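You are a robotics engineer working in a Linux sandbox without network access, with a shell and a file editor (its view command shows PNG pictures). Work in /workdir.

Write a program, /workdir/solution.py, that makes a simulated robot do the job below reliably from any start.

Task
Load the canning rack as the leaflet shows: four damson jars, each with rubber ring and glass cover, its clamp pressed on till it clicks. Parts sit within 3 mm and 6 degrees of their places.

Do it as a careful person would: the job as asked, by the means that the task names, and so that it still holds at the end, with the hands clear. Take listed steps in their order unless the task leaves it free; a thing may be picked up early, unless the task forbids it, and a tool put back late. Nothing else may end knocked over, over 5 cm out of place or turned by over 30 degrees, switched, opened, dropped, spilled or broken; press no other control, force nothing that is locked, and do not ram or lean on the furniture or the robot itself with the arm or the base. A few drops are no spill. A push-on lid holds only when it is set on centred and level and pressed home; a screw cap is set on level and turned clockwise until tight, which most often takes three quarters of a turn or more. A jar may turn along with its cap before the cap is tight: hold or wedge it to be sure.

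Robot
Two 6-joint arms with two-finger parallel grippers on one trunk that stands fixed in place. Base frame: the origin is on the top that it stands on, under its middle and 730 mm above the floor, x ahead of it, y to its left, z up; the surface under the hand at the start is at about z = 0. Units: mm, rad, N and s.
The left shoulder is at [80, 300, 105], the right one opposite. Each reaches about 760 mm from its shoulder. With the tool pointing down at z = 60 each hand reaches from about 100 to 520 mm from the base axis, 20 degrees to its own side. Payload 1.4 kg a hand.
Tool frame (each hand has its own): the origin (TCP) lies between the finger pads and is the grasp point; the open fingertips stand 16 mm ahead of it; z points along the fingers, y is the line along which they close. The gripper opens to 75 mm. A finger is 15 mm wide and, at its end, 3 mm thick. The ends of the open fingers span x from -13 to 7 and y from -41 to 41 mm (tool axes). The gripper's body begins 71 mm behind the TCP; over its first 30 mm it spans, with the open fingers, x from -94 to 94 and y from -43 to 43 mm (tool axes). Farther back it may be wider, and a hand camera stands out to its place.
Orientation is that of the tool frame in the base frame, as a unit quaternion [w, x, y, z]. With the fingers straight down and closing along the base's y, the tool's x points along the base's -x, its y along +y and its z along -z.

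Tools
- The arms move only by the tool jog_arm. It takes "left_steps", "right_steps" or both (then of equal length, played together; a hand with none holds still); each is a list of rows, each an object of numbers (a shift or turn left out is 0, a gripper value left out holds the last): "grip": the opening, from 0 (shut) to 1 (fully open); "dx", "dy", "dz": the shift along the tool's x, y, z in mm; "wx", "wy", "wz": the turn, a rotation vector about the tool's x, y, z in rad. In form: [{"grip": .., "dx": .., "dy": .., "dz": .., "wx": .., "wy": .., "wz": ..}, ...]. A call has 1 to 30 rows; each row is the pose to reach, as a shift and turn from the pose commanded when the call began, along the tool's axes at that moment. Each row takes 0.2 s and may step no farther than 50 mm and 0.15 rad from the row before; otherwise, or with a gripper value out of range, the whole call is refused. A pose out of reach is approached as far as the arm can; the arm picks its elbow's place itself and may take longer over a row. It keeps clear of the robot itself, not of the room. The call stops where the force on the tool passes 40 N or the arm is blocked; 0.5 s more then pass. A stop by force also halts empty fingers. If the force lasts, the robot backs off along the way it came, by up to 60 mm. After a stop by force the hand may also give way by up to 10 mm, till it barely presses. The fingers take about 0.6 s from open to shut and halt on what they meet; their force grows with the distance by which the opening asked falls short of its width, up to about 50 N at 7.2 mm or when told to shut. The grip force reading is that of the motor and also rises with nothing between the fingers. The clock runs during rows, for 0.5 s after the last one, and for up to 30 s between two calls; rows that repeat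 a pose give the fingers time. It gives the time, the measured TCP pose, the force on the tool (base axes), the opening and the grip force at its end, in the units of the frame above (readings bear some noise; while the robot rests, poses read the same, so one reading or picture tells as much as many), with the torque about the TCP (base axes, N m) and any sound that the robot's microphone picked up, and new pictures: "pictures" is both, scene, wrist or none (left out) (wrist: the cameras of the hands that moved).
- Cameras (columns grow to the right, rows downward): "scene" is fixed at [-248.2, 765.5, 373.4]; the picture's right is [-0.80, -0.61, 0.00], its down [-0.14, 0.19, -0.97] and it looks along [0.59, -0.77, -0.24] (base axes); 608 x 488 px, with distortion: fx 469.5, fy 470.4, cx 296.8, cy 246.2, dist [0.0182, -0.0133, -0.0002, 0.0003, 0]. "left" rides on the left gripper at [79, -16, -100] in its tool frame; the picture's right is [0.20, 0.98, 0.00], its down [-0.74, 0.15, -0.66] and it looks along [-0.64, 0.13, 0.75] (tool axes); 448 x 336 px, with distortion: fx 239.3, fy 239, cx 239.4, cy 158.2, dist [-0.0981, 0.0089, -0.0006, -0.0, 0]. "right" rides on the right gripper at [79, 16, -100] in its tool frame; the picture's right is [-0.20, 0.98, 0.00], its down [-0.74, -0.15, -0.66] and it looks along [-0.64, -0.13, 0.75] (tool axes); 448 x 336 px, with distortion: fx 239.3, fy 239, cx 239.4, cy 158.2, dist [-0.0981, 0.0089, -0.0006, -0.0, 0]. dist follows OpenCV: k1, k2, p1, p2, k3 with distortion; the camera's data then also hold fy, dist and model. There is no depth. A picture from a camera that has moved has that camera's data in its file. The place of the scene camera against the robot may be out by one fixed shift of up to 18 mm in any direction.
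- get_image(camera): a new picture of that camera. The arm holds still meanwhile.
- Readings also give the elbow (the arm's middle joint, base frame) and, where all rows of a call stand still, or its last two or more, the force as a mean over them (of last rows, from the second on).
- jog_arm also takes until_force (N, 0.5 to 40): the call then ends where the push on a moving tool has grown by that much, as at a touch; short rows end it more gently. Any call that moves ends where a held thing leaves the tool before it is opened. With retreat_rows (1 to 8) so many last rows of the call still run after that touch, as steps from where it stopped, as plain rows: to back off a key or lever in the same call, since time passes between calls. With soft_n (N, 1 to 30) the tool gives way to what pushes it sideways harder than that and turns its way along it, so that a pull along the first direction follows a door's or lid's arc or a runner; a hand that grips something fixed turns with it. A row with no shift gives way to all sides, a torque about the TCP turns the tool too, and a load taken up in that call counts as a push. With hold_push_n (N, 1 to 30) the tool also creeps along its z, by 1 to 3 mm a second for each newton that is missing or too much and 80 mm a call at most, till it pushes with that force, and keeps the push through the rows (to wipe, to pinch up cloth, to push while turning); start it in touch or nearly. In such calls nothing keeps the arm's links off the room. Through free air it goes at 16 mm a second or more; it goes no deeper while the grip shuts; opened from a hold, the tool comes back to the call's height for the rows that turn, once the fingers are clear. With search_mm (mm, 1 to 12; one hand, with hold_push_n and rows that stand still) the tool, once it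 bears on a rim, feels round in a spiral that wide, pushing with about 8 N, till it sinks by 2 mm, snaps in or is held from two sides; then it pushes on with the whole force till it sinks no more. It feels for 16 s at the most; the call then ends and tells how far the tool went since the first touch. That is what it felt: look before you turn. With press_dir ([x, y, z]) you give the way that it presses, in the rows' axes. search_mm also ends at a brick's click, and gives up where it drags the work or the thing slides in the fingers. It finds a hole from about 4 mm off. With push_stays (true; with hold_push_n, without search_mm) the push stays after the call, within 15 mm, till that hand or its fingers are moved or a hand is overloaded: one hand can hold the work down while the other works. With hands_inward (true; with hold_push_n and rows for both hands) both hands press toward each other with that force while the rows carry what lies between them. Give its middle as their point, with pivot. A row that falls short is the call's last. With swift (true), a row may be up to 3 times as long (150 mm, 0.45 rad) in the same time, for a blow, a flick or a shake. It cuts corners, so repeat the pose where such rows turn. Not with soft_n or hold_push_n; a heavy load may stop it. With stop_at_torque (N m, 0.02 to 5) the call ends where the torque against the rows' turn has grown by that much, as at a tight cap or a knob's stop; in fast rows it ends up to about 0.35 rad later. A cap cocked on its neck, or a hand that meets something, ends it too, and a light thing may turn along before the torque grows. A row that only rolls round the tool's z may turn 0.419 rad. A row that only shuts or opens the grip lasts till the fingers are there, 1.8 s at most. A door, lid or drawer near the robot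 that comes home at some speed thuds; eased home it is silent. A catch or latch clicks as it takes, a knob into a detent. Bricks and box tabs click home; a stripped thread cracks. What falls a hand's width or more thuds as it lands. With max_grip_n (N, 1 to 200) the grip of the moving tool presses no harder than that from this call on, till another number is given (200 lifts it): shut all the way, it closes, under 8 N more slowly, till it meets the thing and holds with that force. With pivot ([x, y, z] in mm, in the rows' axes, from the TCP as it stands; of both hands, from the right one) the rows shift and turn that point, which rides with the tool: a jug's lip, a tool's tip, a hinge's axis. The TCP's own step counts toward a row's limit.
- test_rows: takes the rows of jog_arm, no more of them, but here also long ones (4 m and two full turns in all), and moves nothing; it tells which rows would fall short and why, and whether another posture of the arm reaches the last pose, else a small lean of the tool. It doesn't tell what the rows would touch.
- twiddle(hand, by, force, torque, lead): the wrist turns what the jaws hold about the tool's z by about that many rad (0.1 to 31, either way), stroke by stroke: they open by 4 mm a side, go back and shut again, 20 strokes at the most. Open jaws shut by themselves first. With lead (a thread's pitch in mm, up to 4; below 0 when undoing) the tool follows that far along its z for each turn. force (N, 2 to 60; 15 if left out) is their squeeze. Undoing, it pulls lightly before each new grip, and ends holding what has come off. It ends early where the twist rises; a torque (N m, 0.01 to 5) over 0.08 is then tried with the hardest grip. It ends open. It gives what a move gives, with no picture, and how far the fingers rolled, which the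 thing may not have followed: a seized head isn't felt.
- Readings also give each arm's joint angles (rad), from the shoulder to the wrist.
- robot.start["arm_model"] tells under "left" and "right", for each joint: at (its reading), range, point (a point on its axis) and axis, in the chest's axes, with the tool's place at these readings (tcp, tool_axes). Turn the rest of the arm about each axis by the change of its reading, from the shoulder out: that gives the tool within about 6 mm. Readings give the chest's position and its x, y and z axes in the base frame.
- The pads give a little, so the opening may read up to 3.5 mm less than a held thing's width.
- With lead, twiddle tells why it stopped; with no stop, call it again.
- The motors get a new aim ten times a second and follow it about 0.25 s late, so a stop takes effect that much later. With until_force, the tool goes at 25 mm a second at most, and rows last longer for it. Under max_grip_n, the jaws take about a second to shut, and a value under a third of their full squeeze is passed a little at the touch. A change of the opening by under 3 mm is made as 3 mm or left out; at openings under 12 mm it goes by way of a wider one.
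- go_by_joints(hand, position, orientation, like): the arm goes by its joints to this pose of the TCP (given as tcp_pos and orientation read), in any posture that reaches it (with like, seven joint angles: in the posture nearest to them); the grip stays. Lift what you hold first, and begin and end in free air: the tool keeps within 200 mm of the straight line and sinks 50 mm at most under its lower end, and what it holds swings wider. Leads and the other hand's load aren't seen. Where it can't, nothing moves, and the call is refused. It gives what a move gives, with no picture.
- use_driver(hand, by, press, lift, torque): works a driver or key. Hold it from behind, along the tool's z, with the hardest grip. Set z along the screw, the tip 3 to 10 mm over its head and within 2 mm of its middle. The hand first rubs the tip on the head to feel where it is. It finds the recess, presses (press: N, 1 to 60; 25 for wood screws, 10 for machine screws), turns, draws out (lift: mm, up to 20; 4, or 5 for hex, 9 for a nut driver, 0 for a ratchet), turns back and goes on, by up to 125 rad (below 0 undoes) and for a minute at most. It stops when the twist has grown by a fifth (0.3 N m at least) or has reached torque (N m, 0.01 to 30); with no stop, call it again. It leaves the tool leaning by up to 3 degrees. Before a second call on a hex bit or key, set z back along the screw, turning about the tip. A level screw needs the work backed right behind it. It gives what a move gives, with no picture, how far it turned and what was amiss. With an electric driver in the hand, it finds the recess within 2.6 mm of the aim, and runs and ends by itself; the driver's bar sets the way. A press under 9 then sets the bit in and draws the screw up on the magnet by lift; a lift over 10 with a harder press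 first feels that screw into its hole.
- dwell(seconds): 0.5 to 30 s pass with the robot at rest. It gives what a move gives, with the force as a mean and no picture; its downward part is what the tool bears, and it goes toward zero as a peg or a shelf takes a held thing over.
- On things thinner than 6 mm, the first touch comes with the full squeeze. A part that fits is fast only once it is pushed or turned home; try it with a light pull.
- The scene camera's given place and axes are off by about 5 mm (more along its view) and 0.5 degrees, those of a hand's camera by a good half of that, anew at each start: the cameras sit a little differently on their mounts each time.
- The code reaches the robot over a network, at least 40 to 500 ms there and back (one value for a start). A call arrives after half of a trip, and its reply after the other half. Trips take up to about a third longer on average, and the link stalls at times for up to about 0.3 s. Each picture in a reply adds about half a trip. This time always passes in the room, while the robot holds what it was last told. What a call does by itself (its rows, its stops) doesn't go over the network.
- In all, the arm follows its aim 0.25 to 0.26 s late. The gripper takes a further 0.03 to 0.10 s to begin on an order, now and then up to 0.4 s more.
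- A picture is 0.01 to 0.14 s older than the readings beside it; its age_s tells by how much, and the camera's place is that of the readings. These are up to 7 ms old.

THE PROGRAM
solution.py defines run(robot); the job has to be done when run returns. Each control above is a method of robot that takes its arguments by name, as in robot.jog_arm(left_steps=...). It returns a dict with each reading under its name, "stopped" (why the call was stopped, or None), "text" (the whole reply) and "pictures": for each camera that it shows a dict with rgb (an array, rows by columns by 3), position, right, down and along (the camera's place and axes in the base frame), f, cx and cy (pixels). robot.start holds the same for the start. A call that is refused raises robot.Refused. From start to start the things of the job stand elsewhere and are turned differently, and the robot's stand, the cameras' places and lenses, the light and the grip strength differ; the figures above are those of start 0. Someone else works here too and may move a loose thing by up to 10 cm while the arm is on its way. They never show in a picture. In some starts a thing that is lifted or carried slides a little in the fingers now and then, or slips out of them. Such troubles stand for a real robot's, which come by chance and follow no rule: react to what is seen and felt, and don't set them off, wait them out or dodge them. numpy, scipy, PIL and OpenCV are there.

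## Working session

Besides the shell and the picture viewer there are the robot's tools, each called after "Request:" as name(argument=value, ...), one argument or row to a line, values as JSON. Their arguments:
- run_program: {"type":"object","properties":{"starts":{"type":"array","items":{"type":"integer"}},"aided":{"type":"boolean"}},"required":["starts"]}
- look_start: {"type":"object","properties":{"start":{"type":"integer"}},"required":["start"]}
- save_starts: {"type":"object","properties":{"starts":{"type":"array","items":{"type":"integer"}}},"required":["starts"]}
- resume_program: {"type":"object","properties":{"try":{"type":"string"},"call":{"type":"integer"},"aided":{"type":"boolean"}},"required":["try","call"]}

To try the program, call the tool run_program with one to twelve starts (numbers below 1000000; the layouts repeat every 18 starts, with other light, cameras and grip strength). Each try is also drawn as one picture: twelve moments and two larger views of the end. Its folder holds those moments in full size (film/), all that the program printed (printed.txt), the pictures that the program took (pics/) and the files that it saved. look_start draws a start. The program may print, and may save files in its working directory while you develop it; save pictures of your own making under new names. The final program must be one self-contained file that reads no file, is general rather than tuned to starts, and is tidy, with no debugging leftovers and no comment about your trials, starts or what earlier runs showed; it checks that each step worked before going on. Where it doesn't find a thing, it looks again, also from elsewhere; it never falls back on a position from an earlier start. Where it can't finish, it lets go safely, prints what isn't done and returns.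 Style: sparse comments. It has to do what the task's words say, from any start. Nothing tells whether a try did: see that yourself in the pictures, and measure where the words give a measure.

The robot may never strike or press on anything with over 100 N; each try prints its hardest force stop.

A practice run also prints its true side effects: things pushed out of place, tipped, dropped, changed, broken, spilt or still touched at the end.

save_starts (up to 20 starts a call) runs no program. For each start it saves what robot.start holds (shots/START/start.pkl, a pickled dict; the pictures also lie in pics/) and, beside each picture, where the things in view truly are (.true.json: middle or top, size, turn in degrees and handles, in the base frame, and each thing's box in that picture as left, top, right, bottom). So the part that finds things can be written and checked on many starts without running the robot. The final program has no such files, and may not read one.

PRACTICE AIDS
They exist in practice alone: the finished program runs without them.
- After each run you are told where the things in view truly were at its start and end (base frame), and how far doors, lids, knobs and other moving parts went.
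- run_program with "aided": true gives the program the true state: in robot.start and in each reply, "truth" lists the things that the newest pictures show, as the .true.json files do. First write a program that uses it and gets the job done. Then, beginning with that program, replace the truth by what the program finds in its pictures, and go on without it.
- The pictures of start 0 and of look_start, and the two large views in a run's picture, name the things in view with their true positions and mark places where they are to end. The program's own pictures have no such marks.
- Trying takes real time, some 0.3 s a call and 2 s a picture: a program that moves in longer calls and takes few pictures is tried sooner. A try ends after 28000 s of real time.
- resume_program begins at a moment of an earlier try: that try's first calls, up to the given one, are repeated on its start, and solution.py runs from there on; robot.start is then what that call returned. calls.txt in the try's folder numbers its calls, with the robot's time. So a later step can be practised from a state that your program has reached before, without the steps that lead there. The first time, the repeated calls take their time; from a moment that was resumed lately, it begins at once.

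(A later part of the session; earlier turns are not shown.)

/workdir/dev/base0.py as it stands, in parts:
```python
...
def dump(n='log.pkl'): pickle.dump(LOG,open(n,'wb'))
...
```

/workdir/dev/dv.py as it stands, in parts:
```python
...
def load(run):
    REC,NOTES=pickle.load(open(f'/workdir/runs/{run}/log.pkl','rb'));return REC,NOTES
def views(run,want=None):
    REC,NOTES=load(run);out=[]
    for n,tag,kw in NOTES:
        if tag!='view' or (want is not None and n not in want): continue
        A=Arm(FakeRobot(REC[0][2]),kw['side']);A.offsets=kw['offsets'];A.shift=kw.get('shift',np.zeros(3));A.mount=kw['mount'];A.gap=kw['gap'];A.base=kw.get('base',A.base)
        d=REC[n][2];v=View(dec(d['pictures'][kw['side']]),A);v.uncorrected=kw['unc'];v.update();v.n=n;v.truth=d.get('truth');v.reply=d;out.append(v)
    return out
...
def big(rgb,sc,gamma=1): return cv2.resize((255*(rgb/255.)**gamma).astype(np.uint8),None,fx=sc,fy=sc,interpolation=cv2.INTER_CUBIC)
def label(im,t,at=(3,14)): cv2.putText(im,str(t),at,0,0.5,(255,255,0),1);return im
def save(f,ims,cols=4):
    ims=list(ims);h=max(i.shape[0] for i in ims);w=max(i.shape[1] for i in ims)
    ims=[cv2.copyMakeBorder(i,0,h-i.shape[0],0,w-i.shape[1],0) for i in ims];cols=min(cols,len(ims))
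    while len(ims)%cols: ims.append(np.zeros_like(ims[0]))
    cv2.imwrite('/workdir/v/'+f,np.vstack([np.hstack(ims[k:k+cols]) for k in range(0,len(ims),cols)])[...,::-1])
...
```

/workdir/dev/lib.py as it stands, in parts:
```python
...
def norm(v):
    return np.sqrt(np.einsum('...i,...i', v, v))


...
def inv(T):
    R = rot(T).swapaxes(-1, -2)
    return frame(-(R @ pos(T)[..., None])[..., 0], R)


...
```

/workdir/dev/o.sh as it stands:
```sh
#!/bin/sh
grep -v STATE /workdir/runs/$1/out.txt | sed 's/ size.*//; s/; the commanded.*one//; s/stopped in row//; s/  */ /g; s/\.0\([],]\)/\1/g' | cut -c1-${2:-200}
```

```bash
cd /workdir && cat > dev/seg.sh <<'E'
#!/bin/sh
# seg.sh RUN lo hi [width]
/workdir/dev/o.sh $1 ${4:-200} | grep -v KEPT | awk -F'[][]' -v lo=$2 -v hi=$3 '$2>=lo && $2<=hi'
E
chmod +x dev/seg.sh; dev/seg.sh 033_start39 1150 1260; echo; dev/o.sh 033_start39 | grep 'check cover'; dev/o.sh 033_start53 | grep 'check cover'; echo; dev/seg.sh 031_start5 2080 2135; echo;  dev/seg.sh 031_start1 1080 1130
```

```text
[1152] entry True [-0.07 0.11 0.17] want [263.5 273.42 19. ] TRUE [257, 264, 22] t89 y150.0
[1154] down [-0.04 0.31 1.85] [-0.4 -0.3 1. ] TRUE [257, 264, 20] t90 y150.0
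[1156] --- clamp [260. 267.36 19. ] left hold 43 lean 38.0 stop (array([380.76, 371.48, 35.5 ]), np.float64(0.0))
[1160] locate clamp 0.79 moved [-2.67 -2.15 0.01] to [260.82 271.27 19.01]
[1166] shut 62.7 off [0.1 0.42 0.74] [ 0.13 -0.01 0.42] TRUE [257, 264, 19] t90 y150.0
[1169] in hand 0.79 [-0.36 -0.07 0.11] [-0.06 -0.12 0.25] gap 62.7 at [378.72 370.07 47.95] TRUE [377, 368, 48] t1 y91.0
[1172] entry True [ 0.18 -0.01 1.29] want [380.76 371.48 35.5 ] TRUE [380, 370, 35] t1 y91.0
[1174] down [-0.09 -0.1 -0.36] [-3. -0.2 2.1] TRUE [379, 370, 29] t1 y91.0
[1176] --- clamp [380.76 371.48 28.5 ] left hold 2 lean 12.0 stop None
[1180] locate clamp 0.68 moved [0.74 0.18 0.04] to [381.5 371.67 35.54]
[1189] shut 62.9 off [0.16 0.3 0.49] [-0.32 0.27 0.31] TRUE [379, 370, 29] t0 y91.0
[1194] in hand 0.73 [-0.55 -0.13 -0.59] [-0.09 -0.8 0.17] gap 62.9 at [432.75 47.04 134.03] TRUE [431, 44, 134] t1 y90.0
[1208] entry False [-1.69 1.63 0.42] want [430.77 50.61 94.87] TRUE [427, 50, 116] t1 y90.0
[1211] down [-0.09 -4.47 19.94] [ 2. -1.2 8. ] TRUE [428, 44, 108] t4 y90.0
[1217] in hand 0.78 [-0. -0.04 -0.18] [-0.04 -1.99 0.08] gap 62.9 at [431.1 48.61 130.13] TRUE [430, 46, 130] t1 y91.0
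[1220] entry True [ 0.04 -0.1 -1.38] want [430.91 49.96 95.81] TRUE [429, 47, 115] t3 y90.0
[1223] down [ 2.04 -2.78 14.3 ] [ 2.9 -1.3 5.9] TRUE [431, 45, 103] t5 y90.0
[1226] in hand 0.76 [-0.08 -0.07 0.31] [-0.02 -0.59 0.07] gap 62.9 at [431.53 48.42 136.29] TRUE [430, 47, 137] t3 y91.0
[1240] entry False [0.62 0.09 1.64] want [431.29 49.38 94.76] TRUE [430, 47, 117] t4 y90.0
[1243] down [ 2.04 -3.21 14.32] [ 1.8 -1.3 5.6] TRUE [432, 44, 102] t5 y91.0
[1244] TROUBLE Trouble('the clamp did not go home')
[1249] in hand 0.8 [ 0.34 0.12 -0.47] [-0.14 -0.73 0.09] gap 62.9 at [380.86 371.67 51.3 ] TRUE [379, 369, 52] t4 y90.0
[1260] entry True [-0.46 0.03 0.97] want [380.76 371.48 35.5 ] TRUE [380, 370, 35] t5 y91.0

[904] check cover [ 0.27 -0.96 -0.38] 0.29 0.79 TRUE [430, 152, 90] t0 y-136.0
[954] check cover [-0.56 -1.61 0.2 ] 1.6 0.7 TRUE [429, 46, 90] t0 y-136.0
[992] check cover [-0.11 -0.34 0.1 ] 2.39 0.68 TRUE [325, 152, 90] t0 y-135.0
[1037] check cover [ 0.65 -0.19 -0.3 ] 2.08 0.7 TRUE [325, 47, 90] t0 y-136.0
[770] check cover [3.06 0.44 0.89] 2.1 0.67 TRUE [433, -48, 92] t4 y-122.0
[815] check cover [ 0.67 -0.38 -0.12] 1.77 0.77 TRUE [430, -153, 90] t0 y-102.0
[868] check cover [ 0.55 -0.13 -0.19] 0.28 0.73 TRUE [325, -48, 90] t0 y-159.0
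[967] check cover [ 1.52 -0.31 -0.07] 0.92 0.71 TRUE [326, -153, 90] t0 y-69.0

[2081] in hand 0.46 [-1.7 0.16 -1.55] [ 0.2 -0. -0.28] gap 64.0 at [430.06 -51.61 130.99] TRUE [435, -52, 127] t11 y102.0
[2084] entry True [ 0.41 0.23 -0.53] want [431.42 -51.84 94.79] TRUE [436, -51, 111] t10 y102.0
[2087] down [-0.21 0.06 9.03] [2.3 2.9 4.6] TRUE [436, -52, 93] t11 y103.0
[2090] in hand 0.53 [-0.06 0.17 0.88] [ 0.07 -0.13 -0.35] gap 64.0 at [428.94 -52.59 136.65] TRUE [434, -52, 132] t11 y102.0
[2093] entry True [ 0.44 0.04 -1.23] want [430.85 -52.09 95.61] TRUE [437, -52, 110] t10 y102.0
[2096] down [ 1.62 -0.51 8.61] [1.7 1.2 4.9] TRUE [438, -52, 93] t10 y102.0
[2098] press 12.0 [ 0.3 1.7 14.5] None TRUE [438, -53, 92] t10 y102.0
[2101] press 20.0 [-0.1 0.8 19.8] None TRUE [439, -54, 92] t10 y102.0
[2104] press 27.0 [ 0.4 1.8 24.7] None TRUE [438, -55, 92] t15 y100.0
[2107] press 34.0 [-2.1 1.1 31.7] None TRUE [437, -55, 92] t14 y100.0
[2111] in hand 0.52 [ 3.81 -0.07 3.22] [ 0.15 -0.86 -0.13] gap 59.0 at [431.99 -51.39 138.95] TRUE [439, -53, 132] t17 y97.0
[2117] entry True [-0.33 -0.09 0.87] want [432.03 -52.38 94.91] TRUE [439, -53, 110] t16 y98.0
[2120] down [-0.33 -0.25 11.49] [1.9 1.8 5.4] TRUE [439, -54, 93] t18 y97.0
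[2121] TROUBLE Trouble('the clamp did not go home')
[2125] in hand 0.38 [ 1.48 -0.04 0.77] [ 0.24 -0.31 -0.16] gap 59.0 at [305.53 196.9 53.4 ] TRUE [310, 202, 45] t19 y157.0

[1081] entry False [ 0.55 -0.03 -0.2 ] want [192.46 100.71 35.5 ] TRUE [193, 100, 32] t1 y150.0
[1083] down [0.64 0.34 1.05] [-1.2 -4.1 3.7] TRUE [193, 99, 29] t1 y150.0
[1085] --- clamp [192.46 100.71 28.5 ] right hold 2 lean 12.0 stop None
[1088] locate clamp 0.44 moved [1.23 3.52 0.1 ] to [193.69 104.23 35.6 ]
[1092] shut 64.3 off [ 0.58 -0.24 0.8 ] [0.07 0.09 0.17] TRUE [202, 117, 19] t90 y150.0
[1095] in hand 0.5 [ 1.22 -0.09 0.92] [ 0.16 -0.65 -0.08] gap 64.3 at [ 274.67 -100.81 132.24] TRUE [289, -102, 121] t90 y90.0
[1098] entry True [0.35 0.11 1.08] want [ 275.65 -101.4 95.4 ] TRUE [291, -102, 107] t89 y90.0
[1101] down [5.98 1.98 3.41] [1.3 0. 7.4] TRUE [294, -100, 95] t43 y91.0
[1103] press 12.0 [0.4 0.3 9.8] None TRUE [295, -99, 93] t33 y91.0
[1106] press 20.0 [ 1.5 0.4 16.2] None TRUE [298, -98, 89] t15 y90.0
[1109] press 27.0 [ 2.4 0.1 22.5] None TRUE [304, -98, 88] t10 y89.0
[1112] press 34.0 [ 1.5 0.8 28.6] None TRUE [304, -97, 88] t9 y89.0
[1116] SLID 0.36 0.76
[1116] in hand 0.76 [ 8.3 0. 11.85] [ -0.56 -18.88 0.4 ] gap 64.3 at [ 281.31 -101.67 143.76] TRUE [281, -102, 143] t15 y91.0
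[1118] SLID 0.66 0.8
[1118] in hand 0.8 [-3.13 -0.17 2.33] [-0.46 -1.26 0.36] gap 64.3 at [ 270.98 -101.09 135.76] TRUE [275, -101, 135] t5 y89.0
[1121] entry True [0.05 0.44 0.96] want [ 275.23 -101.9 94.93] TRUE [279, -102, 116] t6 y90.0
[1124] down [-0.42 0.98 2.56] [-3.4 0.2 9.5] TRUE [278, -101, 90] t5 y89.0
[1126] press 12.0 [ 0.4 -0.4 15.9] None TRUE [277, -101, 89] t5 y89.0
[1129] press 20.0 [ 0.2 0.1 21.2] None heard: snap TRUE [276, -101, 88] t1 y89.0
```

```bash
cd /workdir && cat dev/dv.py dev/st.py dev/fits.py; cat src/c_view.py
```

```text
import sys,pickle,types
sys.path.insert(0,'/workdir/dev')
from lib import *
np.set_printoptions(precision=2, suppress=True, linewidth=200)
def dec(p): return dict(p,rgb=cv2.imdecode(p['rgb'],1)) if np.ndim(p['rgb'])<3 else p
class FakeRobot:
    def __init__(s,start): s.start=start
def load(run):
    REC,NOTES=pickle.load(open(f'/workdir/runs/{run}/log.pkl','rb'));return REC,NOTES
def views(run,want=None):
    REC,NOTES=load(run);out=[]
    for n,tag,kw in NOTES:
        if tag!='view' or (want is not None and n not in want): continue
        A=Arm(FakeRobot(REC[0][2]),kw['side']);A.offsets=kw['offsets'];A.shift=kw.get('shift',np.zeros(3));A.mount=kw['mount'];A.gap=kw['gap'];A.base=kw.get('base',A.base)
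        d=REC[n][2];v=View(dec(d['pictures'][kw['side']]),A);v.uncorrected=kw['unc'];v.update();v.n=n;v.truth=d.get('truth');v.reply=d;out.append(v)
    return out
def shot(s,side):
    st=pickle.load(open(f'/workdir/shots/{s}/start.pkl','rb'));A=Arm(FakeRobot(st),side);return View(st['pictures'][side],A)
def poly(im,uv,col=(0,255,0),sc=1,closed=True,o=(0,0)):
    cv2.polylines(im,[np.round(((np.clip(uv,-3000,3000)-o+.5)*sc-.5)*8).astype(np.int32)],closed,col,1,cv2.LINE_AA,3)
def dotsat(im,uv,col=(0,255,0),sc=1,o=(0,0),r=1):
    for p in np.reshape(uv,(-1,2)): cv2.circle(im,tuple(np.round(((np.clip(p,-3000,3000)-o+.5)*sc-.5)*8).astype(int).tolist()),int(r*8),col,-1,cv2.LINE_AA,3)
def big(rgb,sc,gamma=1): return cv2.resize((255*(rgb/255.)**gamma).astype(np.uint8),None,fx=sc,fy=sc,interpolation=cv2.INTER_CUBIC)
def label(im,t,at=(3,14)): cv2.putText(im,str(t),at,0,0.5,(255,255,0),1);return im
def save(f,ims,cols=4):
    ims=list(ims);h=max(i.shape[0] for i in ims);w=max(i.shape[1] for i in ims)
    ims=[cv2.copyMakeBorder(i,0,h-i.shape[0],0,w-i.shape[1],0) for i in ims];cols=min(cols,len(ims))
    while len(ims)%cols: ims.append(np.zeros_like(ims[0]))
    cv2.imwrite('/workdir/v/'+f,np.vstack([np.hstack(ims[k:k+cols]) for k in range(0,len(ims),cols)])[...,::-1])
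def grid(im,sc,o=(0,0),step=20):
    for x in range(-(-int(o[0])//step)*step,int(o[0]+im.shape[1]/sc),step):
        X=int((x-o[0]+.5)*sc);cv2.line(im,(X,0),(X,8),(255,255,0));cv2.putText(im,str(x),(X+2,18),0,.35,(255,255,0))
        for y in range(-(-int(o[1])//step)*step,int(o[1]+im.shape[0]/sc),step):
            Y=int((y-o[1]+.5)*sc);cv2.circle(im,(X,Y),1,(255,255,0),-1);cv2.putText(im,str(y),(2,Y),0,.35,(255,255,0))
    return im
def crop(v,p,r=45,sc=5,g=.8,over=()):
    c=v.project(np.array(p,float));o=np.round(c-r).astype(int)
    im=cv2.copyMakeBorder(v.rgb,400,400,400,400,0)[o[1]+400:o[1]+400+2*r,o[0]+400:o[0]+400+2*r]
    im=big(im,sc,g)
    for th,T,col in over:
        ol=th.outline(v,T);uv=v.project(apply(T,ol[:,:3]));dotsat(im,uv[v.open_at(uv)],col,sc,o,1)
    return label(im,v.n)
def tile(v,p,mm=50,px=300,g=.8,over=()):
    r=int(mm*239/norm(np.array(p)-pos(v.camera)))+2
    return cv2.resize(crop(v,p,r,px/(2*r),g,over),(px,px))
import sys;sys.path.insert(0,'/workdir/dev')
from sv import *
import lib
def state(run,n):
    R,N=load(run);d=pickle.loads([k['data'] for m,t,k in N if t=='state' and m<=n][-1])
    B=Loader(FakeRobot(R[0][2]));B.rack=d['rack'];B.unknown_height=0.
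    for a,s in zip(B.arms,d['arms']): a.__dict__.update(s)
    B.things=[getattr(lib,k)(None) for k,_ in d['things']]
    for t,(_,s) in zip(B.things,d['things']): t.__dict__.update(s)
    for s in d["fix"]:
        f=Solid(frame(),0,1);f.__dict__.update(s);B.fixtures.append(f)
        if len(f.half)==2: f.half=np.r_[f.half,f.height]
    return B
import sys
sys.path.insert(0,'/workdir/dev')
from dv import *
K={'jar':Jar,'ring':Ring,'cover':Cover,'clamp':Clamp}
def show(run,kind=None,lo=0,hi=10**9,out='a.png',px=380,cols=4,mm=55,g=.75,mx=12):
    REC,N=load(run);F=[kw for n,t,kw in N if t=='fit' and (kind in (None,kw['kind'])) and lo<=kw['n']<=hi][:mx]
    V={v.n:v for v in views(run,{f['n'] for f in F})};ims=[]
    for f in F:
        th=K[f['kind']](f['T']);ims.append(tile(V[f['n']],th.middle,mm,px,g,[(th,th.T,(0,255,0))]))
    save(out,ims,cols)
if __name__=='__main__':
    a=sys.argv;show(a[1],None if a[2]=='-' else a[2],*map(int,a[3:5]))


# ----------------------------------------------------------------- pictures

# Finger points: (tool x, distance outwards from the pad, tool z).
FINGER_SECTIONS = np.array([[[6.3, 0, 15.5], [6.3, 2.5, 15.5], [-6.5, 0, 15.5], [-6.5, 2.5, 15.5]],
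                            [[6.3, 1, -12], [6.3, 7.3, -12], [-33, 1, -12], [-33, 4, -12]],
                            [[6.3, 3, -62], [6.3, 28.5, -62], [-78, 3, -62], [-60, 24, -62]]])
FINGER_OUTLINES = {-1: [[-52.3, 2.5, -36], [-7.2, -.15, 14], [5.6, .26, 15.15], [6.2, 2.5, 15.3], [6.3, 7.3, -12],
                        [5.9, 25.1, -53.8], [6.1, 25, -62]],
                   1: [[5.5, 23.6, -68], [6.1, 23, -50.9], [6.6, 21.6, -47], [6.4, 7.1, -12], [6.3, 2.35, 15.2],
                       [5.3, .07, 15.4], [-6.8, .06, 14.55], [-54.9, 4, -34]]}


def finger_points(points, side, gap):
    return (np.asarray(points, float) + [0, gap / 2, 0]) * [1, side, 1]


class View:
    """A hand camera's picture with the camera's frame."""

    def __init__(self, picture, arm):
        self.rgb = np.asarray(picture['rgb'])
        self.K = np.array([[picture['f'], 0, picture['cx']],
                           [0, picture.get('fy', picture['f']), picture['cy']], [0, 0, 1.]])
        self.dist = np.array(picture.get('dist', np.zeros(5)), float)
        self.arm, self.gap, self.uncorrected = arm, arm.gap, arm.uncorrected
        self.update()

    @property
    def log(self):
        return np.log(self.rgb.astype(np.float32) + 16)

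    def update(self):
        self.tool = forward(self.arm.base, self.uncorrected + self.arm.error(self.uncorrected))
        self.camera = self.tool @ self.arm.mount
        self.free = np.zeros(self.rgb.shape[:2], np.uint8)
        self.free[3:246, 3:-3] = 1
        for side, k in product((-1, 1), (0, 1)):
            corners = finger_points(FINGER_SECTIONS[k:k + 2].reshape(-1, 3), side, self.gap)
            fine = np.linspace(corners[:, None], corners[None], 5).reshape(-1, 3)
            hull = cv2.convexHull(np.round(self.project(fine, self.arm.mount)).astype(np.int32))
            cv2.fillConvexPoly(self.free, hull, 0)
        self.free = cv2.erode(self.free, np.ones((3, 3), np.uint8))

    def project(self, points, camera=None):
        camera = self.camera if camera is None else camera
        X = (np.asarray(points, float) - pos(camera)) @ rot(camera)
        z = np.maximum(X[..., 2], 1e-3)
        x, y = X[..., 0] / z, X[..., 1] / z
        r = np.minimum(x * x + y * y, 3)
        k1, k2, p1, p2, k3 = self.dist
        g = 1 + r * (k1 + r * (k2 + r * k3))
        return np.stack([(x * g + 2 * p1 * x * y + p2 * (r + 2 * x * x)) * self.K[0, 0] + self.K[0, 2],
                         (y * g + p1 * (r + 2 * y * y) + 2 * p2 * x * y) * self.K[1, 1] + self.K[1, 2]], -1)

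    def rays(self, uv):
        uv = np.asarray(uv, float)
        flat = cv2.undistortPointsIter(uv.reshape(-1, 1, 2), self.K, self.dist, None, None, (3, 20, 1e-9))
        rays = np.c_[flat.reshape(-1, 2), np.ones(len(flat))] @ rot(self.camera).T
        return rays.reshape(uv.shape[:-1] + (3,))

    def on_level(self, uv, z):
        d = self.rays(uv)
        return pos(self.camera) + d * ((z - self.camera[2, 3]) / np.minimum(d[..., 2], -1e-3))[..., None]

    def without(self, points):
        """This view with the part of the picture that some points span left out."""
        view = copy(self)
        view.free = self.free.copy()
        if np.min((points - pos(self.camera)) @ self.camera[:3, 2]) < 30:
            return view
        hull = cv2.convexHull(np.round(np.clip(self.project(points), -999, 999)).astype(np.int32))
        cv2.fillConvexPoly(view.free, hull, 0)
        cv2.polylines(view.free, [hull], True, 0, 5)
        return view

    def shifted(self, by):
        view = copy(self)
        view.camera = shifted(self.camera, by)
        return view

    def open_at(self, uv):
        """Whether pixels show the room rather than the hand."""
        return sample(self.free, uv) > 0


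def sample(image, uv):
    flat = np.clip(uv, -9, 9999).reshape(-1, 2).astype(np.float32)
    n = len(flat)
    flat = np.r_[flat, np.zeros((-n % 512 if n else 512, 2), np.float32)].reshape(-1, 512, 2)
    out = cv2.remap(image, flat, None, cv2.INTER_LINEAR, borderMode=cv2.BORDER_REPLICATE)
    return out.reshape((-1,) + image.shape[2:])[:n].reshape(uv.shape[:-1] + image.shape[2:])


# An outline is an array of rows: point, tangent and the colour step expected on crossing it
# from the tangent's right to its left in the picture (zero for a step of any kind).

ANY_STEP = np.zeros(3)
BRIGHTER = np.ones(3) / 3


def along_lines(corners, step=ANY_STEP, spacing=2.5):
    rows = []
    for a, b in zip(np.asarray(corners, float), np.asarray(corners, float)[1:]):
        n = max(int(norm(b - a) / spacing), 2)
        u = (np.arange(n)[:, None] + .7) / (n + .4)
        rows.append(np.c_[a + u * (b - a), np.tile(np.r_[unit(b - a), step], (n, 1))])
    return np.concatenate(rows)


def along_circle(radius, z, step=ANY_STEP, n=64):
    p = circle(radius, z, n)
    return np.c_[p, unit(np.cross(UP, p)), np.tile(step, (n, 1))]


def place_outline(view, outline, T):
    """Pixels and unit normals of an outline."""
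    uv = view.project(apply(T, outline[:, :3]))
    t = unit(view.project(apply(T, outline[:, :3] + .2 * outline[:, 3:6])) - uv)
    return uv, np.stack([t[..., 1], -t[..., 0]], -1)


def step_strength(change, expected):
    if expected.any():
        return np.einsum('...i,...i', change, expected.astype(np.float32))
    r, g, b = np.moveaxis(change, -1, 0)
    return np.sqrt(((r + g + b) / 3) ** 2 + (r - g) ** 2 + (g - b) ** 2 + (b - r) ** 2)


@lru_cache(24)
def slopes(view, blur):
    gy, gx = np.gradient(cv2.GaussianBlur(view.log, (0, 0), blur) * blur, axis=(0, 1))
    return gx, gy


def support(view, outline, uv, normals, blur, cap=.06, strict=.7):
    x, y = (sample(g, uv) for g in slopes(view, blur))
    nx, ny = normals[..., :1].astype(np.float32), normals[..., 1:].astype(np.float32)
    across = step_strength(x * nx + y * ny, outline[:, 6:])
    along = np.abs(step_strength(x * ny - y * nx, outline[:, 6:]))
    seen = view.open_at(uv)
    return (np.tanh((across - strict * along) / cap) * seen).sum(-1) / np.maximum(seen.sum(-1), .5 * len(outline))


def edge_score(view, outline, frames, blur=1., **how):
    """Mean support, 0 to 1, that the picture gives an outline at each of many frames."""
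    parts = np.array_split(frames, 1 + len(frames) * len(outline) // 100000)
    return np.concatenate([support(view, outline, *place_outline(view, outline, part), blur, **how) for part in parts])


def nearest_edges(smooth, uv, normals, expected, reach):
    t = np.arange(-reach - 1, reach + 1.01, .5)
    profile = sample(smooth, uv[:, None] + normals[:, None] * t[:, None])
    g = step_strength(profile[:, 2:] - profile[:, :-2], expected[:, None])
    a, b, c, t = g[:, :-2], g[:, 1:-1], g[:, 2:], t[2:-2]
    merit = np.where((b >= a) & (b >= c) & (b > 0), np.tanh(b / .08) * np.exp(-.6 * (t / reach) ** 2), 0)
    rows, k = np.arange(len(uv)), merit.argmax(1)
    a, b, c = a[rows, k], b[rows, k], c[rows, k]
    offset = t[k] + .5 * np.clip((a - c) / (2 * (a - 2 * b + c) - 1e-9), -1, 1)
    return offset, np.where(merit[rows, k] > 0, np.tanh((b / .025) ** 2), 0)


def moved(T, x, pivot):
    """T shifted by x[:3] and turned by x[3:] (degrees) about the pivot."""
    R = turn(np.radians(x[..., 3:]))
    return frame(pivot + x[..., :3] + R @ (pos(T) - pivot), R @ rot(T))


def fit_outline(views, outline_of, start, spread, reaches, pivot, guess, trust=1.):
    """Move a frame until its outline lies on the edges in the views.

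    spread is a 6 x k matrix whose columns are the expected ways (mm, degrees) off from start, and trust
    weighs the edges against it. Returns the frame and the share of the outline that found an edge."""
    spread = np.diag(spread) if np.ndim(spread) == 1 else spread
    smooth = [cv2.GaussianBlur(view.log, (0, 0), .7) for view in views]
    k = spread.shape[1]
    x = np.linalg.lstsq(spread, guess, rcond=None)[0]
    for reach in reaches:
        frames = moved(start, np.r_[[x], x + .01 * np.eye(k)] @ spread.T, pivot)
        rates, offsets, weights, total = [], [], [], 0
        for view, image in zip(views, smooth):
            outline = outline_of(view, frames[0])
            total += len(outline)
            uv, n = place_outline(view, outline, frames)
            seen = view.open_at(uv[0])
            offset, weight = nearest_edges(image, uv[0, seen], n[0, seen], outline[seen, 6:], reach)
            rates.append(np.sum((uv[1:] - uv[0]) * n[0], -1).T[seen] / .01)
            offsets.append(offset)
            weights.append(weight)
        J, offset, weight = map(np.concatenate, (rates, offsets, weights))
        d = np.zeros(k)
        for scale in np.array([1, .6, .4, .3, .3]) * reach:
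            w = weight / (1 + ((J @ d - offset) / scale) ** 2) ** 2
            d = np.linalg.solve(J.T @ (J * w[:, None]) + np.eye(k), J.T @ (w * offset) - x)
        x = x + d
    share = np.sum(weight / (1 + ((J @ d - offset) / .8) ** 4)) / max(len(offset), .4 * total, 1)
    firmness = J.T @ (J * w[:, None])
    x = np.linalg.solve(firmness + np.eye(k) / trust, firmness @ x + x)
    return moved(start, spread @ x, pivot), share


def find_mount(views):
    """The camera's place on the hand, from the open fingers in several pictures."""
    view = copy(views[0])
    arm = view.arm
    view.rgb = np.mean([v.rgb for v in views], 0)
    view.camera, view.free = arm.nominal_mount, np.ones_like(view.free)
    outline = np.concatenate([along_lines(finger_points(corners, side * arm.sign, view.gap), -arm.sign * BRIGHTER)
                              for side, corners in FINGER_OUTLINES.items()])
    steps = np.arange(-8, 8.1)
    shifts = np.array(list(product(steps, steps, steps[::2]))) @ rot(view.camera).T
    best = shifts[edge_score(view, outline, frame(shifts), 1.5, cap=.15).argmax()]
    T, share = fit_outline([view], lambda *_: outline, frame(), [3, 3, 3, .25, .25, .25], (4, 3, 2, 2),
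                           pos(view.camera), np.r_[best, 0, 0, 0])
    return inv(T) @ arm.nominal_mount, share
```

```bash
cd /workdir && cat src/h_find.py src/d_rack.py
```

```text
# ------------------------------------------------------------ finding things

MAP_STEP = 2.5


def seek(thing, views, T, spread, pivot, count=1200):
    """The frame near T at which a part's outline best fits the views, and the share of it that does.

    spread is as for fit_outline."""
    rng = np.random.default_rng(0)
    spread = np.diag(spread) if np.ndim(spread) == 1 else spread
    outlines = [thing.outline(view, T) for view in views]
    best = np.zeros((1, spread.shape[1]))
    for size, blur in ((1.2, 2), (.45, 1.3), (.2, 1)):
        x = np.r_[best, best[rng.integers(len(best), size=count)] + rng.normal(0, size, (count, best.shape[1]))]
        frames = moved(T, x @ spread.T, pivot)
        scores = np.mean([edge_score(view, outline, frames, blur) for view, outline in zip(views, outlines)], 0)
        order, best = np.argsort(.006 * np.sum(x * x, 1) - scores), []
        for k in order[:200]:
            if len(best) < 8 and all(norm(x[k] - b) > size for b in best):
                best.append(x[k])
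        best = np.array(best)
    fits = [fit_outline(views, thing.outline, T, spread, (2.5, 2, 1.5), pivot, spread @ x, .08) for x in best[:3]]
    return max(zip(fits, best), key=lambda f: f[0][1] - .005 * f[1] @ f[1])[0]


def blurred(image, mm):
    return cv2.GaussianBlur(image, (0, 0), mm / MAP_STEP)


def hoop(radius, width):
    g = np.arange(-18, 19) * MAP_STEP
    weights = np.exp(-((np.hypot(g, g[:, None]) - radius) / width) ** 2)
    return weights / weights.sum()


def likeness(kind, colour, seen):
    """A map that peaks where a part of some kind may lie, from one picture laid flat on the bench."""
    r, g, b = np.moveaxis(colour, -1, 0)
    if kind is Jar:
        return blurred(np.clip(np.minimum(r - g, b - g + .1), 0, .4) * seen, 13)
    if kind is Ring:
        return cv2.filter2D(np.clip(np.minimum(r - g - .25, g - b), 0, .3) * seen, -1, hoop(25.7, 5.5) - hoop(25.7, 11))
    if kind is Cover:
        return cv2.filter2D(np.clip(g - r, -.05, .2) * seen, -1, hoop(25, 5.5) - hoop(25, 11))
    x, y = np.gradient(r + g + b)
    weight = cv2.erode(seen, np.ones((3, 3))) / (x * x + y * y + .1)
    xx, xy, yy = (blurred(v * weight, 13) for v in (x * x, x * y, y * y))
    return cv2.filter2D((xx + yy) / 2 - np.hypot((xx - yy) / 2, xy), -1, hoop(24, 14))


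def clear_views(views, point, count):
    """The nearest views that have most of a point's surroundings in sight."""
    def merit(view):
        return np.mean(view.open_at(view.project(point + circle(28, 0, 12)))) ** 3 / norm(pos(view.camera) - point)

    return sorted((view for view in views if merit(view) > 1 / 1000), key=merit)[-count:]


class Finder(Bench):
    def floor(self, points):
        own = (points - pos(self.rack)) @ rot(self.rack)
        level = BOARD_Z * np.all(np.abs(own[..., :2]) < BOARD_HALF, -1)
        level = np.where(norm(own[..., :2]) < PLATE_RADIUS, PLATE_Z, level)
        for thing in self.things:
            if thing.cup is not None:
                top = thing.T[2, 3] + (Ring.seat if isinstance(thing, Jar) else thing.high)
                level = np.maximum(level, top * (norm((points - thing.middle)[..., :2]) < thing.radius))
        return level

    def unobstructed(self, view, sought=None):
        """A view without the known parts, other than a sought one and those that it may lie on."""
        for thing in self.things:
            if sought is None or (thing is not sought and norm((thing.middle - sought.middle)[:2]) > 55):
                view = view.without(apply(thing.T, thing.corners))
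        return view

    def balance(self, views):
        """Takes the board's colour as each camera's grey."""
        points = self.ground(20, -20) + [0, 0, BOARD_Z - PLATE_Z]
        for arm in self.arms:
            pixels = [(view, view.project(points)) for view in views if view.arm is arm]
            arm.tint = np.median(np.concatenate([sample(view.log, uv)[view.open_at(uv)] for view, uv in pixels]), 0)

    def spots(self, kind, views, count, level=None):
        """The likeliest places for a kind of part, leaving out those of parts already known."""
        axes = (np.arange(-half - 150, half + 150, MAP_STEP) for half in BOARD_HALF)
        own = np.stack(np.meshgrid(*axes, [0], indexing='ij'), -1)[:, :, 0]
        points = apply(self.rack, own)
        points[..., 2] = kind.usual_level if level is None else level
        fixed = self.furniture + self.fixtures * (kind is Clamp)
        taken = [(solid, z, 12) for solid in fixed for z in (2, 22)]
        taken += [(thing.solid(), thing.middle[2], 8) for thing in self.things]
        free = np.all([solid.distance(points * [1, 1, 0] + [0, 0, z]) > margin for solid, z, margin in taken], 0)
        beyond = np.max(np.abs(own[..., :2]) - BOARD_HALF, -1)
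        plain = free & ((kind is not Clamp) | ((np.abs(beyond) > 4) & (beyond < 125)))
        total, weight = np.zeros(free.shape), 1.
        for view in views:
            uv = view.project(points)
            seen = (view.open_at(uv) & (norm(points - pos(view.camera)) < 450)).astype(np.float32)
            if seen.any():
                total += likeness(kind, sample(view.log, uv) - view.arm.tint.astype(np.float32), seen * plain)
                weight += blurred(seen, 13)
        merit = free * (beyond < 108) * total / weight * np.where(norm(own) < PLATE_RADIUS + 25, .25, 1)
        places = []
        while len(places) < count and merit.max() > kind.faint:
            places.append(points[np.unravel_index(merit.argmax(), merit.shape)])
            merit = merit * (norm(points - places[-1]) > 38)
        return places

    def edges_near(self, place, reach):
        """Directions along the board's edges near a place, with the board to their left."""
        own = apply(inv(self.rack), [place])[0]
        return [np.cross(UP, self.rack[:3, k] * np.sign(own[k])) for k in (0, 1) if abs(abs(own[k]) - BOARD_HALF[k]) < reach]

    def postures(self, kind, place):
        """Turns and lifts with which a part may lie at a place, also leaning on the board's edge."""
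        leans = [turn(edge * np.radians(lean)) for edge in self.edges_near(place, 42) for lean in kind.leans]
        return kind.postures + [(lean @ R, 0) for lean in leans for R, lift in kind.postures if not lift]

    def doubt(self, thing, mm):
        """By how much a resting part may be off the frame that it is thought to have."""
        spin = 0 if thing.tilt < 4 and not isinstance(thing, Clamp) else 20 if isinstance(thing, Ring) else 4
        if thing.level and not self.edges_near(thing.middle, 25):
            return [mm, mm, .6, .2, .2, spin]
        return [mm, mm, 1.5, 4, 4, spin]

    def recognise(self, kind, place, views, reach):
        """The part of some kind that best fits the views near a place, its score, and that of its best rival."""
        thing, views = kind(frame(place)), clear_views(views, place, 6)
        if not views:
            return thing, 0., 0.
        steps = np.arange(-reach, reach + 1, 3.)
        places = np.array([place + [x, y, 0] for x, y in product(steps, steps) if np.hypot(x, y) <= reach + 1])
        found = []
        for R, lift in self.postures(kind, place):
            frames = frame(places - R @ thing.centre, R)
            skin = apply(frames, thing.skin)
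            frames[:, 2, 3] += (self.floor(skin) - skin[..., 2]).max(1) + lift
            middle, scores = frames[len(frames) // 2], 0
            for view in views:
                blur = round(1000 / norm(place - pos(view.camera))) / 2
                outline = thing.outline(view, middle)[::2]
                uv, normals = place_outline(view, outline, middle)
                ends = view.project(apply(frames, [thing.centre]))
                scores = scores + support(view, outline, uv + ends - ends[len(ends) // 2], normals, blur)
            found.append((scores.max(), frames[scores.argmax()]))
        fits = []
        for _, T in sorted(found, key=lambda f: -f[0]):
            if len(fits) < 5 and all(thing.apart(T, F) > 6 for F, _, _ in fits):
                fits.append((T, *self.refine(thing, views, T)))
        _, thing.T, score = max(fits, key=lambda f: f[2])
        return thing, score, max([s for _, T, s in fits if thing.apart(T, thing.T) > 7], default=0.)

    def refine(self, thing, views, T):
        thing.T = T
        T, _ = seek(thing, views, T, self.doubt(thing, 2), thing.middle, 300)
        return T, np.mean([thing.score(view, T) for view in views])

    def close_views(self, thing):
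        return self.views_of(thing.middle + circle(35, 0, 6), (175, 215), 3, 50)

    def inspect(self, thing, margin=0.):
        """Finds from close by how a part lies; tells whether it is there."""
        views, place = [], thing.middle
        for _ in range(2):
            views += [self.unobstructed(view, thing) for view in self.close_views(thing)]
            seen, score, rival = self.recognise(type(thing), place, views, 21)
            say('inspect', thing.name, len(views), score, rival, seen.middle, seen.tilt, TRUTH(seen, self.arms[0], 0, 1))
            if score > thing.likely + .08 and (score > rival + .08 or isinstance(thing, (Ring, Cover))):
                break
        if score > thing.likely + margin:
            thing.T = seen.T
        return score > thing.likely + margin


# ----------------------------------------------------------------- the rack
# Its frame lies on the plate's middle with the handles along y.

BOARD_Z = 12.
PLATE_Z = 18.
PLATE_RADIUS = 112.
HOLE_PITCH = 16.58
CUP_RADIUS, CUP_HEIGHT = 30.3, 17.
CUPS = np.array([[x, y, 0] for x in (52.6, -52.6) for y in (52.6, -52.6)])
RACK_OUTLINE = np.concatenate([along_circle(PLATE_RADIUS, 0, n=200)]
                              + [along_circle(CUP_RADIUS + 1.5, CUP_HEIGHT, n=60) + np.r_[c, np.zeros(6)] for c in CUPS])


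def plate_holes(view, middle, half):
    """Dark dots on the plate's level around a place."""
    g = np.arange(-half, half, .75)
    X, Y = np.meshgrid(g + middle[0], g + middle[1], indexing='ij')
    uv = view.project(np.stack([X, Y, np.full_like(X, PLATE_Z)], -1))
    s = 2 / .75
    gx, gy = np.gradient(cv2.GaussianBlur(sample(view.log.mean(2), uv), (0, 0), s))
    (xx, xy), yy = np.gradient(gx), np.gradient(gy, axis=1)
    both = (xx + yy) * s * s
    low = both / 2 - np.sqrt(((xx - yy) / 2) ** 2 + xy ** 2) * s * s
    peak = (low == ndimage.maximum_filter(low, 11)) & (low > .008) & (low > .31 * both) & view.open_at(uv)
    i, j = np.array(np.nonzero(peak[1:-1, 1:-1])) + 1

    def finer(a, b, c):
        return .75 * np.clip((a - c) / (2 * (a - 2 * b + c) - 1e-12), -1, 1)

    return np.c_[X[i, j] + finer(both[i - 1, j], both[i, j], both[i + 1, j]),
                 Y[i, j] + finer(both[i, j - 1], both[i, j], both[i, j + 1])]


def square_lattice(dots):
    """The most dots that lie on a square lattice, and their places in it."""
    best = (np.zeros((0, 2)), np.zeros((0, 2)))
    whole = np.c_[dots, np.ones(len(dots))]
    done = np.zeros(len(dots), bool)
    for seed, dot in enumerate(dots):
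        near = (dots - dot)[np.abs(norm(dots - dot) - HOLE_PITCH) < 3.5]
        if done[seed] or len(near) < 3:
            continue
        R = about(2, np.angle(np.sum(np.exp(4j * np.arctan2(near[:, 1], near[:, 0])))) / 4)[:2, :2]
        ij = np.round(near @ R / HOLE_PITCH)
        good = (np.abs(ij).sum(1) == 1) & (norm(near @ R - ij * HOLE_PITCH) < 4)
        if good.sum() < 3 or np.linalg.matrix_rank(ij[good]) < 2:
            continue
        H = np.linalg.inv(np.r_[np.c_[np.linalg.lstsq(ij[good], near[good], rcond=None)[0].T, dot], [[0, 0, 1]]])
        for radius in (2.5, 4, 6, 9, 13):
            u = whole @ H.T
            u = u[:, :2] / u[:, 2:]
            ij = np.round(u)
            good = (norm(u - ij) < (.14 if radius < 9 else .08)) & (norm(ij) < radius)
            if good.sum() < 6:
                break
            if radius < 4 or good.sum() < 14:
                H = np.r_[np.linalg.lstsq(whole[good], ij[good], rcond=None)[0].T, [[0, 0, 1]]]
            else:
                H = cv2.findHomography(dots[good], ij[good], 0)[0]
            if H is None:
                break
        else:
            done |= good & (good.sum() > 40)
            if good.sum() > len(best[0]):
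                best = (dots[good], ij[good])
    return best


def plate_pose(view, points, uv, start):
    fit = least_squares(lambda x: (view.project(apply(moved(start, x, pos(start)), points)) - uv).ravel(),
                        np.zeros(6), loss='soft_l1', f_scale=.3)
    return moved(start, fit.x, pos(start)), np.sqrt(np.mean(fit.fun ** 2))


def sight_rack(view, expected=None):
    """The rack's frame as this view has it (turned by some quarter turns, if not expected), or None."""
    if expected is None:
        dots = plate_holes(view, view.on_level(np.array([224., 90.]), PLATE_Z), 260)
    else:
        dots = plate_holes(view, pos(expected), 160)
    dots, ij = square_lattice(dots)
    if len(dots) < 25 or np.ptp(ij, axis=0).min() < 5:
        return None
    ij = ij - np.round(ij.mean(0))
    points = np.c_[ij * HOLE_PITCH, np.zeros(len(ij))]
    A = np.linalg.lstsq(np.c_[points[:, :2], np.ones(len(ij))], dots, rcond=None)[0]
    start = frame(np.r_[A[2], PLATE_Z], about(2, np.arctan2(A[0, 1] - A[1, 0], A[0, 0] + A[1, 1])))
    T, error = plate_pose(view, points, view.project(np.c_[dots, np.full(len(dots), PLATE_Z)]), start)
    shifts = np.array(list(product(range(-5, 6), range(-5, 6), [0])))
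    outside = np.sum(norm(ij - shifts[:, None, :2]) > 6.3, 1)
    frames = T @ frame(shifts * HOLE_PITCH)
    scores = edge_score(view, RACK_OUTLINE, frames) - .03 * outside
    first, second = np.argsort(-scores)[:2]
    if error > .6 or scores[first] < scores[second] + .08:
        return None
    T = frames[first]
    if expected is not None:
        T = max((T @ frame(R=about(2, k * np.pi / 2)) for k in range(4)), key=lambda F: F[:3, 0] @ expected[:3, 0])
    return T


def track_rack(view, expected):
    """The rack's frame from a few of the plate's holes, given that it is within 6 mm of the expected one."""
    dots = plate_holes(view, pos(expected), 115)
    dots = np.c_[dots, np.full(len(dots), PLATE_Z)]
    own = apply(inv(expected), dots)[:, :2]
    off = wrap(own, HOLE_PITCH)
    votes = (norm(off[:, None] - off) < 1.3) & (norm(own) < 108) & (norm(off) < 6.5)
    if len(dots) == 0 or votes.sum(1).max() < max(8, len(dots) / 5):
        return None
    good = votes[votes.sum(1).argmax()]
    points, uv = np.c_[own - off, np.zeros(len(own))][good], view.project(dots[good])
    spread = np.array([5, 5, 1, .3, .3, .5])
    fit = least_squares(lambda x: np.r_[(view.project(apply(moved(expected, x * spread, pos(expected)), points))
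                                         - uv).ravel() / .5, x], np.zeros(6), loss='soft_l1')
    return moved(expected, fit.x * spread, pos(expected))


ARM_ERRORS = np.array([.6, .4, .4, 2.5, 2.5, 2.5, 30, 30, 30, .6, .6])


def calibrate(arms, sightings, rack):
    """Fit each arm's errors and the rack's frame to (view, rack in camera) pairs.

    The arms read their tools' places about right in their home posture."""
    groups = [(arm, [(view.uncorrected, seen) for view, seen in sightings if view.arm is arm]) for arm in arms]
    groups = [(arm, np.array([p[0] for p in pairs]), np.array([p[1] for p in pairs])) for arm, pairs in groups if pairs]
    heading = np.arctan2(rack[1, 0], rack[0, 0])

    def rack_at(x):
        return frame([rack[0, 3] + x[0], rack[1, 3] + x[1], PLATE_Z], about(2, heading + np.radians(x[2])))

    def misses(x):
        rows = [x[:3] / 50, x[3:]]
        for (arm, readings, seen), own in zip(groups, x[3:].reshape(len(groups), -1) * ARM_ERRORS):
            arm.offsets, arm.shift = np.radians(own[:6]), own[6:9]
            arm.base = arm.nominal_base @ frame(R=turn(np.radians(np.r_[own[9:], 0])))
            off = inv(rack_at(x)) @ forward(arm.base, readings + arm.error(readings)) @ arm.mount @ seen
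            rows.append(np.c_[pos(off) / .7, np.degrees(turn_vec(rot(off))) / .17].ravel())
            home = forward(arm.base, arm.home + arm.error(arm.home))
            rows.append(pos(home - forward(arm.nominal_base, arm.home)) / 3)
        return np.concatenate(rows)

    x = least_squares(misses, np.zeros(3 + len(ARM_ERRORS) * len(groups)), loss='soft_l1', f_scale=2.).x
    return rack_at(x), np.sqrt(np.mean(misses(x) ** 2))
```

```bash
cd /workdir && cat > dev/mounts.py <<'E'
import sys,glob,re
sys.path.insert(0,'/workdir/dev')
from dv import *
NAMES={'jar':'damson jar','ring':'rubber sealing ring','cover':'glass jar cover','clamp':'spring clamp'}
def tnear(v,kind,p):
    L=[t for t in (v.truth or []) if t['name']==NAMES[kind]]
    return min(L,key=lambda t:norm(np.array(t['centre'])-p)) if L else None
def vec(s): return np.array([float(x) for x in s.split()])
def cases(kind,runs=('031','033')):
    """(run, n_hover, n_entry, n_down, want, T_inhand)"""
    out=[]
    for d in sorted(sum([glob.glob(f'/workdir/runs/{r}_start*') for r in runs],[])):
        run=d.split('/')[-1]
        try: lines=open(d+'/out.txt').read().split('\n')
        except Exception: continue
        cur=None;h=e=None
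        for l in lines:
            m=re.match(r'\[(\d+)\] --- (\w+) ',l)
            if m: cur=m[2]
            m=re.match(r'\[(\d+)\] in hand',l)
            if m: h=int(m[1])
            m=re.match(r'\[(\d+)\] entry .* want \[([^\]]*)\]',l)
            if m: e=int(m[1]);w=vec(m[2])
            m=re.match(r'\[(\d+)\] down \[([^\]]*)\]',l)
            if m and cur==kind and (w[2]>70 or (kind=='jar' and 15<w[2]<22)): out.append((run,h,e,int(m[1]),w,vec(m[2])))
    return out
def packed(kind):
    f=f'/workdir/v/cases_{kind}.pkl';P=[]
    C=cases(kind)
    for run in sorted({c[0] for c in C}):
        cs=[c for c in C if c[0]==run]
        V={v.n:v for v in views(run,{n for c in cs for n in c[1:4]})}
        R,N=load(run);fits={kw['n']:kw['T'] for n,t,kw in N if t=='fit' and kw['kind']==kind}
        racks=[pickle.loads(k['data'])['rack'] for m,t,k in N if t=='state']
        for c in cs:
            vs=[V.get(n) for n in c[1:4]]
            if None in vs or c[1] not in fits: continue
            for v in vs: v.reply=None;v.arm.robot=None
            P.append(dict(run=run,n=c[2],views=vs,want=c[4],down=c[5],hold=inv(fits[c[1]])@vs[0].tool,rack=racks[0]))
    pickle.dump(P,open(f,'wb'));return P
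if __name__=='__main__':
    for k in sys.argv[1:]: print(k,len(packed(k)))
E
time python3 dev/mounts.py clamp; ls -la v/*.pkl; df -h /workdir | tail -1
cat > /tmp/a.py <<'E'
import sys;sys.path.insert(0,'/workdir/dev')
from mounts import *
P=pickle.load(open('/workdir/v/cases_clamp.pkl','rb'))
ims=[]
for c in [P[i] for i in (0,5,30,45)]:
    for v in c['views']:
        ims.append(label(big(v.rgb[:260,60:420],1.3,.8),f"{c['run']} {v.n}"))
save('a.png',ims,3)
E
python3 /tmp/a.py
```

```text
clamp 137
-rw-r--r-- 1 agent agent  58478435 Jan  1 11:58 v/cal.pkl
-rw-r--r-- 1 agent agent     52432 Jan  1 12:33 v/cal2.pkl
-rw-r--r-- 1 agent agent     98219 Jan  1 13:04 v/cal3.pkl
-rw-r--r-- 1 agent agent 249378626 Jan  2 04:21 v/cases_clamp.pkl
-rw-r--r-- 1 agent agent      2444 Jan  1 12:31 v/fing.pkl
/dev/vda        252G  7.2G   74G   9% /
real	0m13.943s
user	0m11.499s
sys	0m1.973s
```

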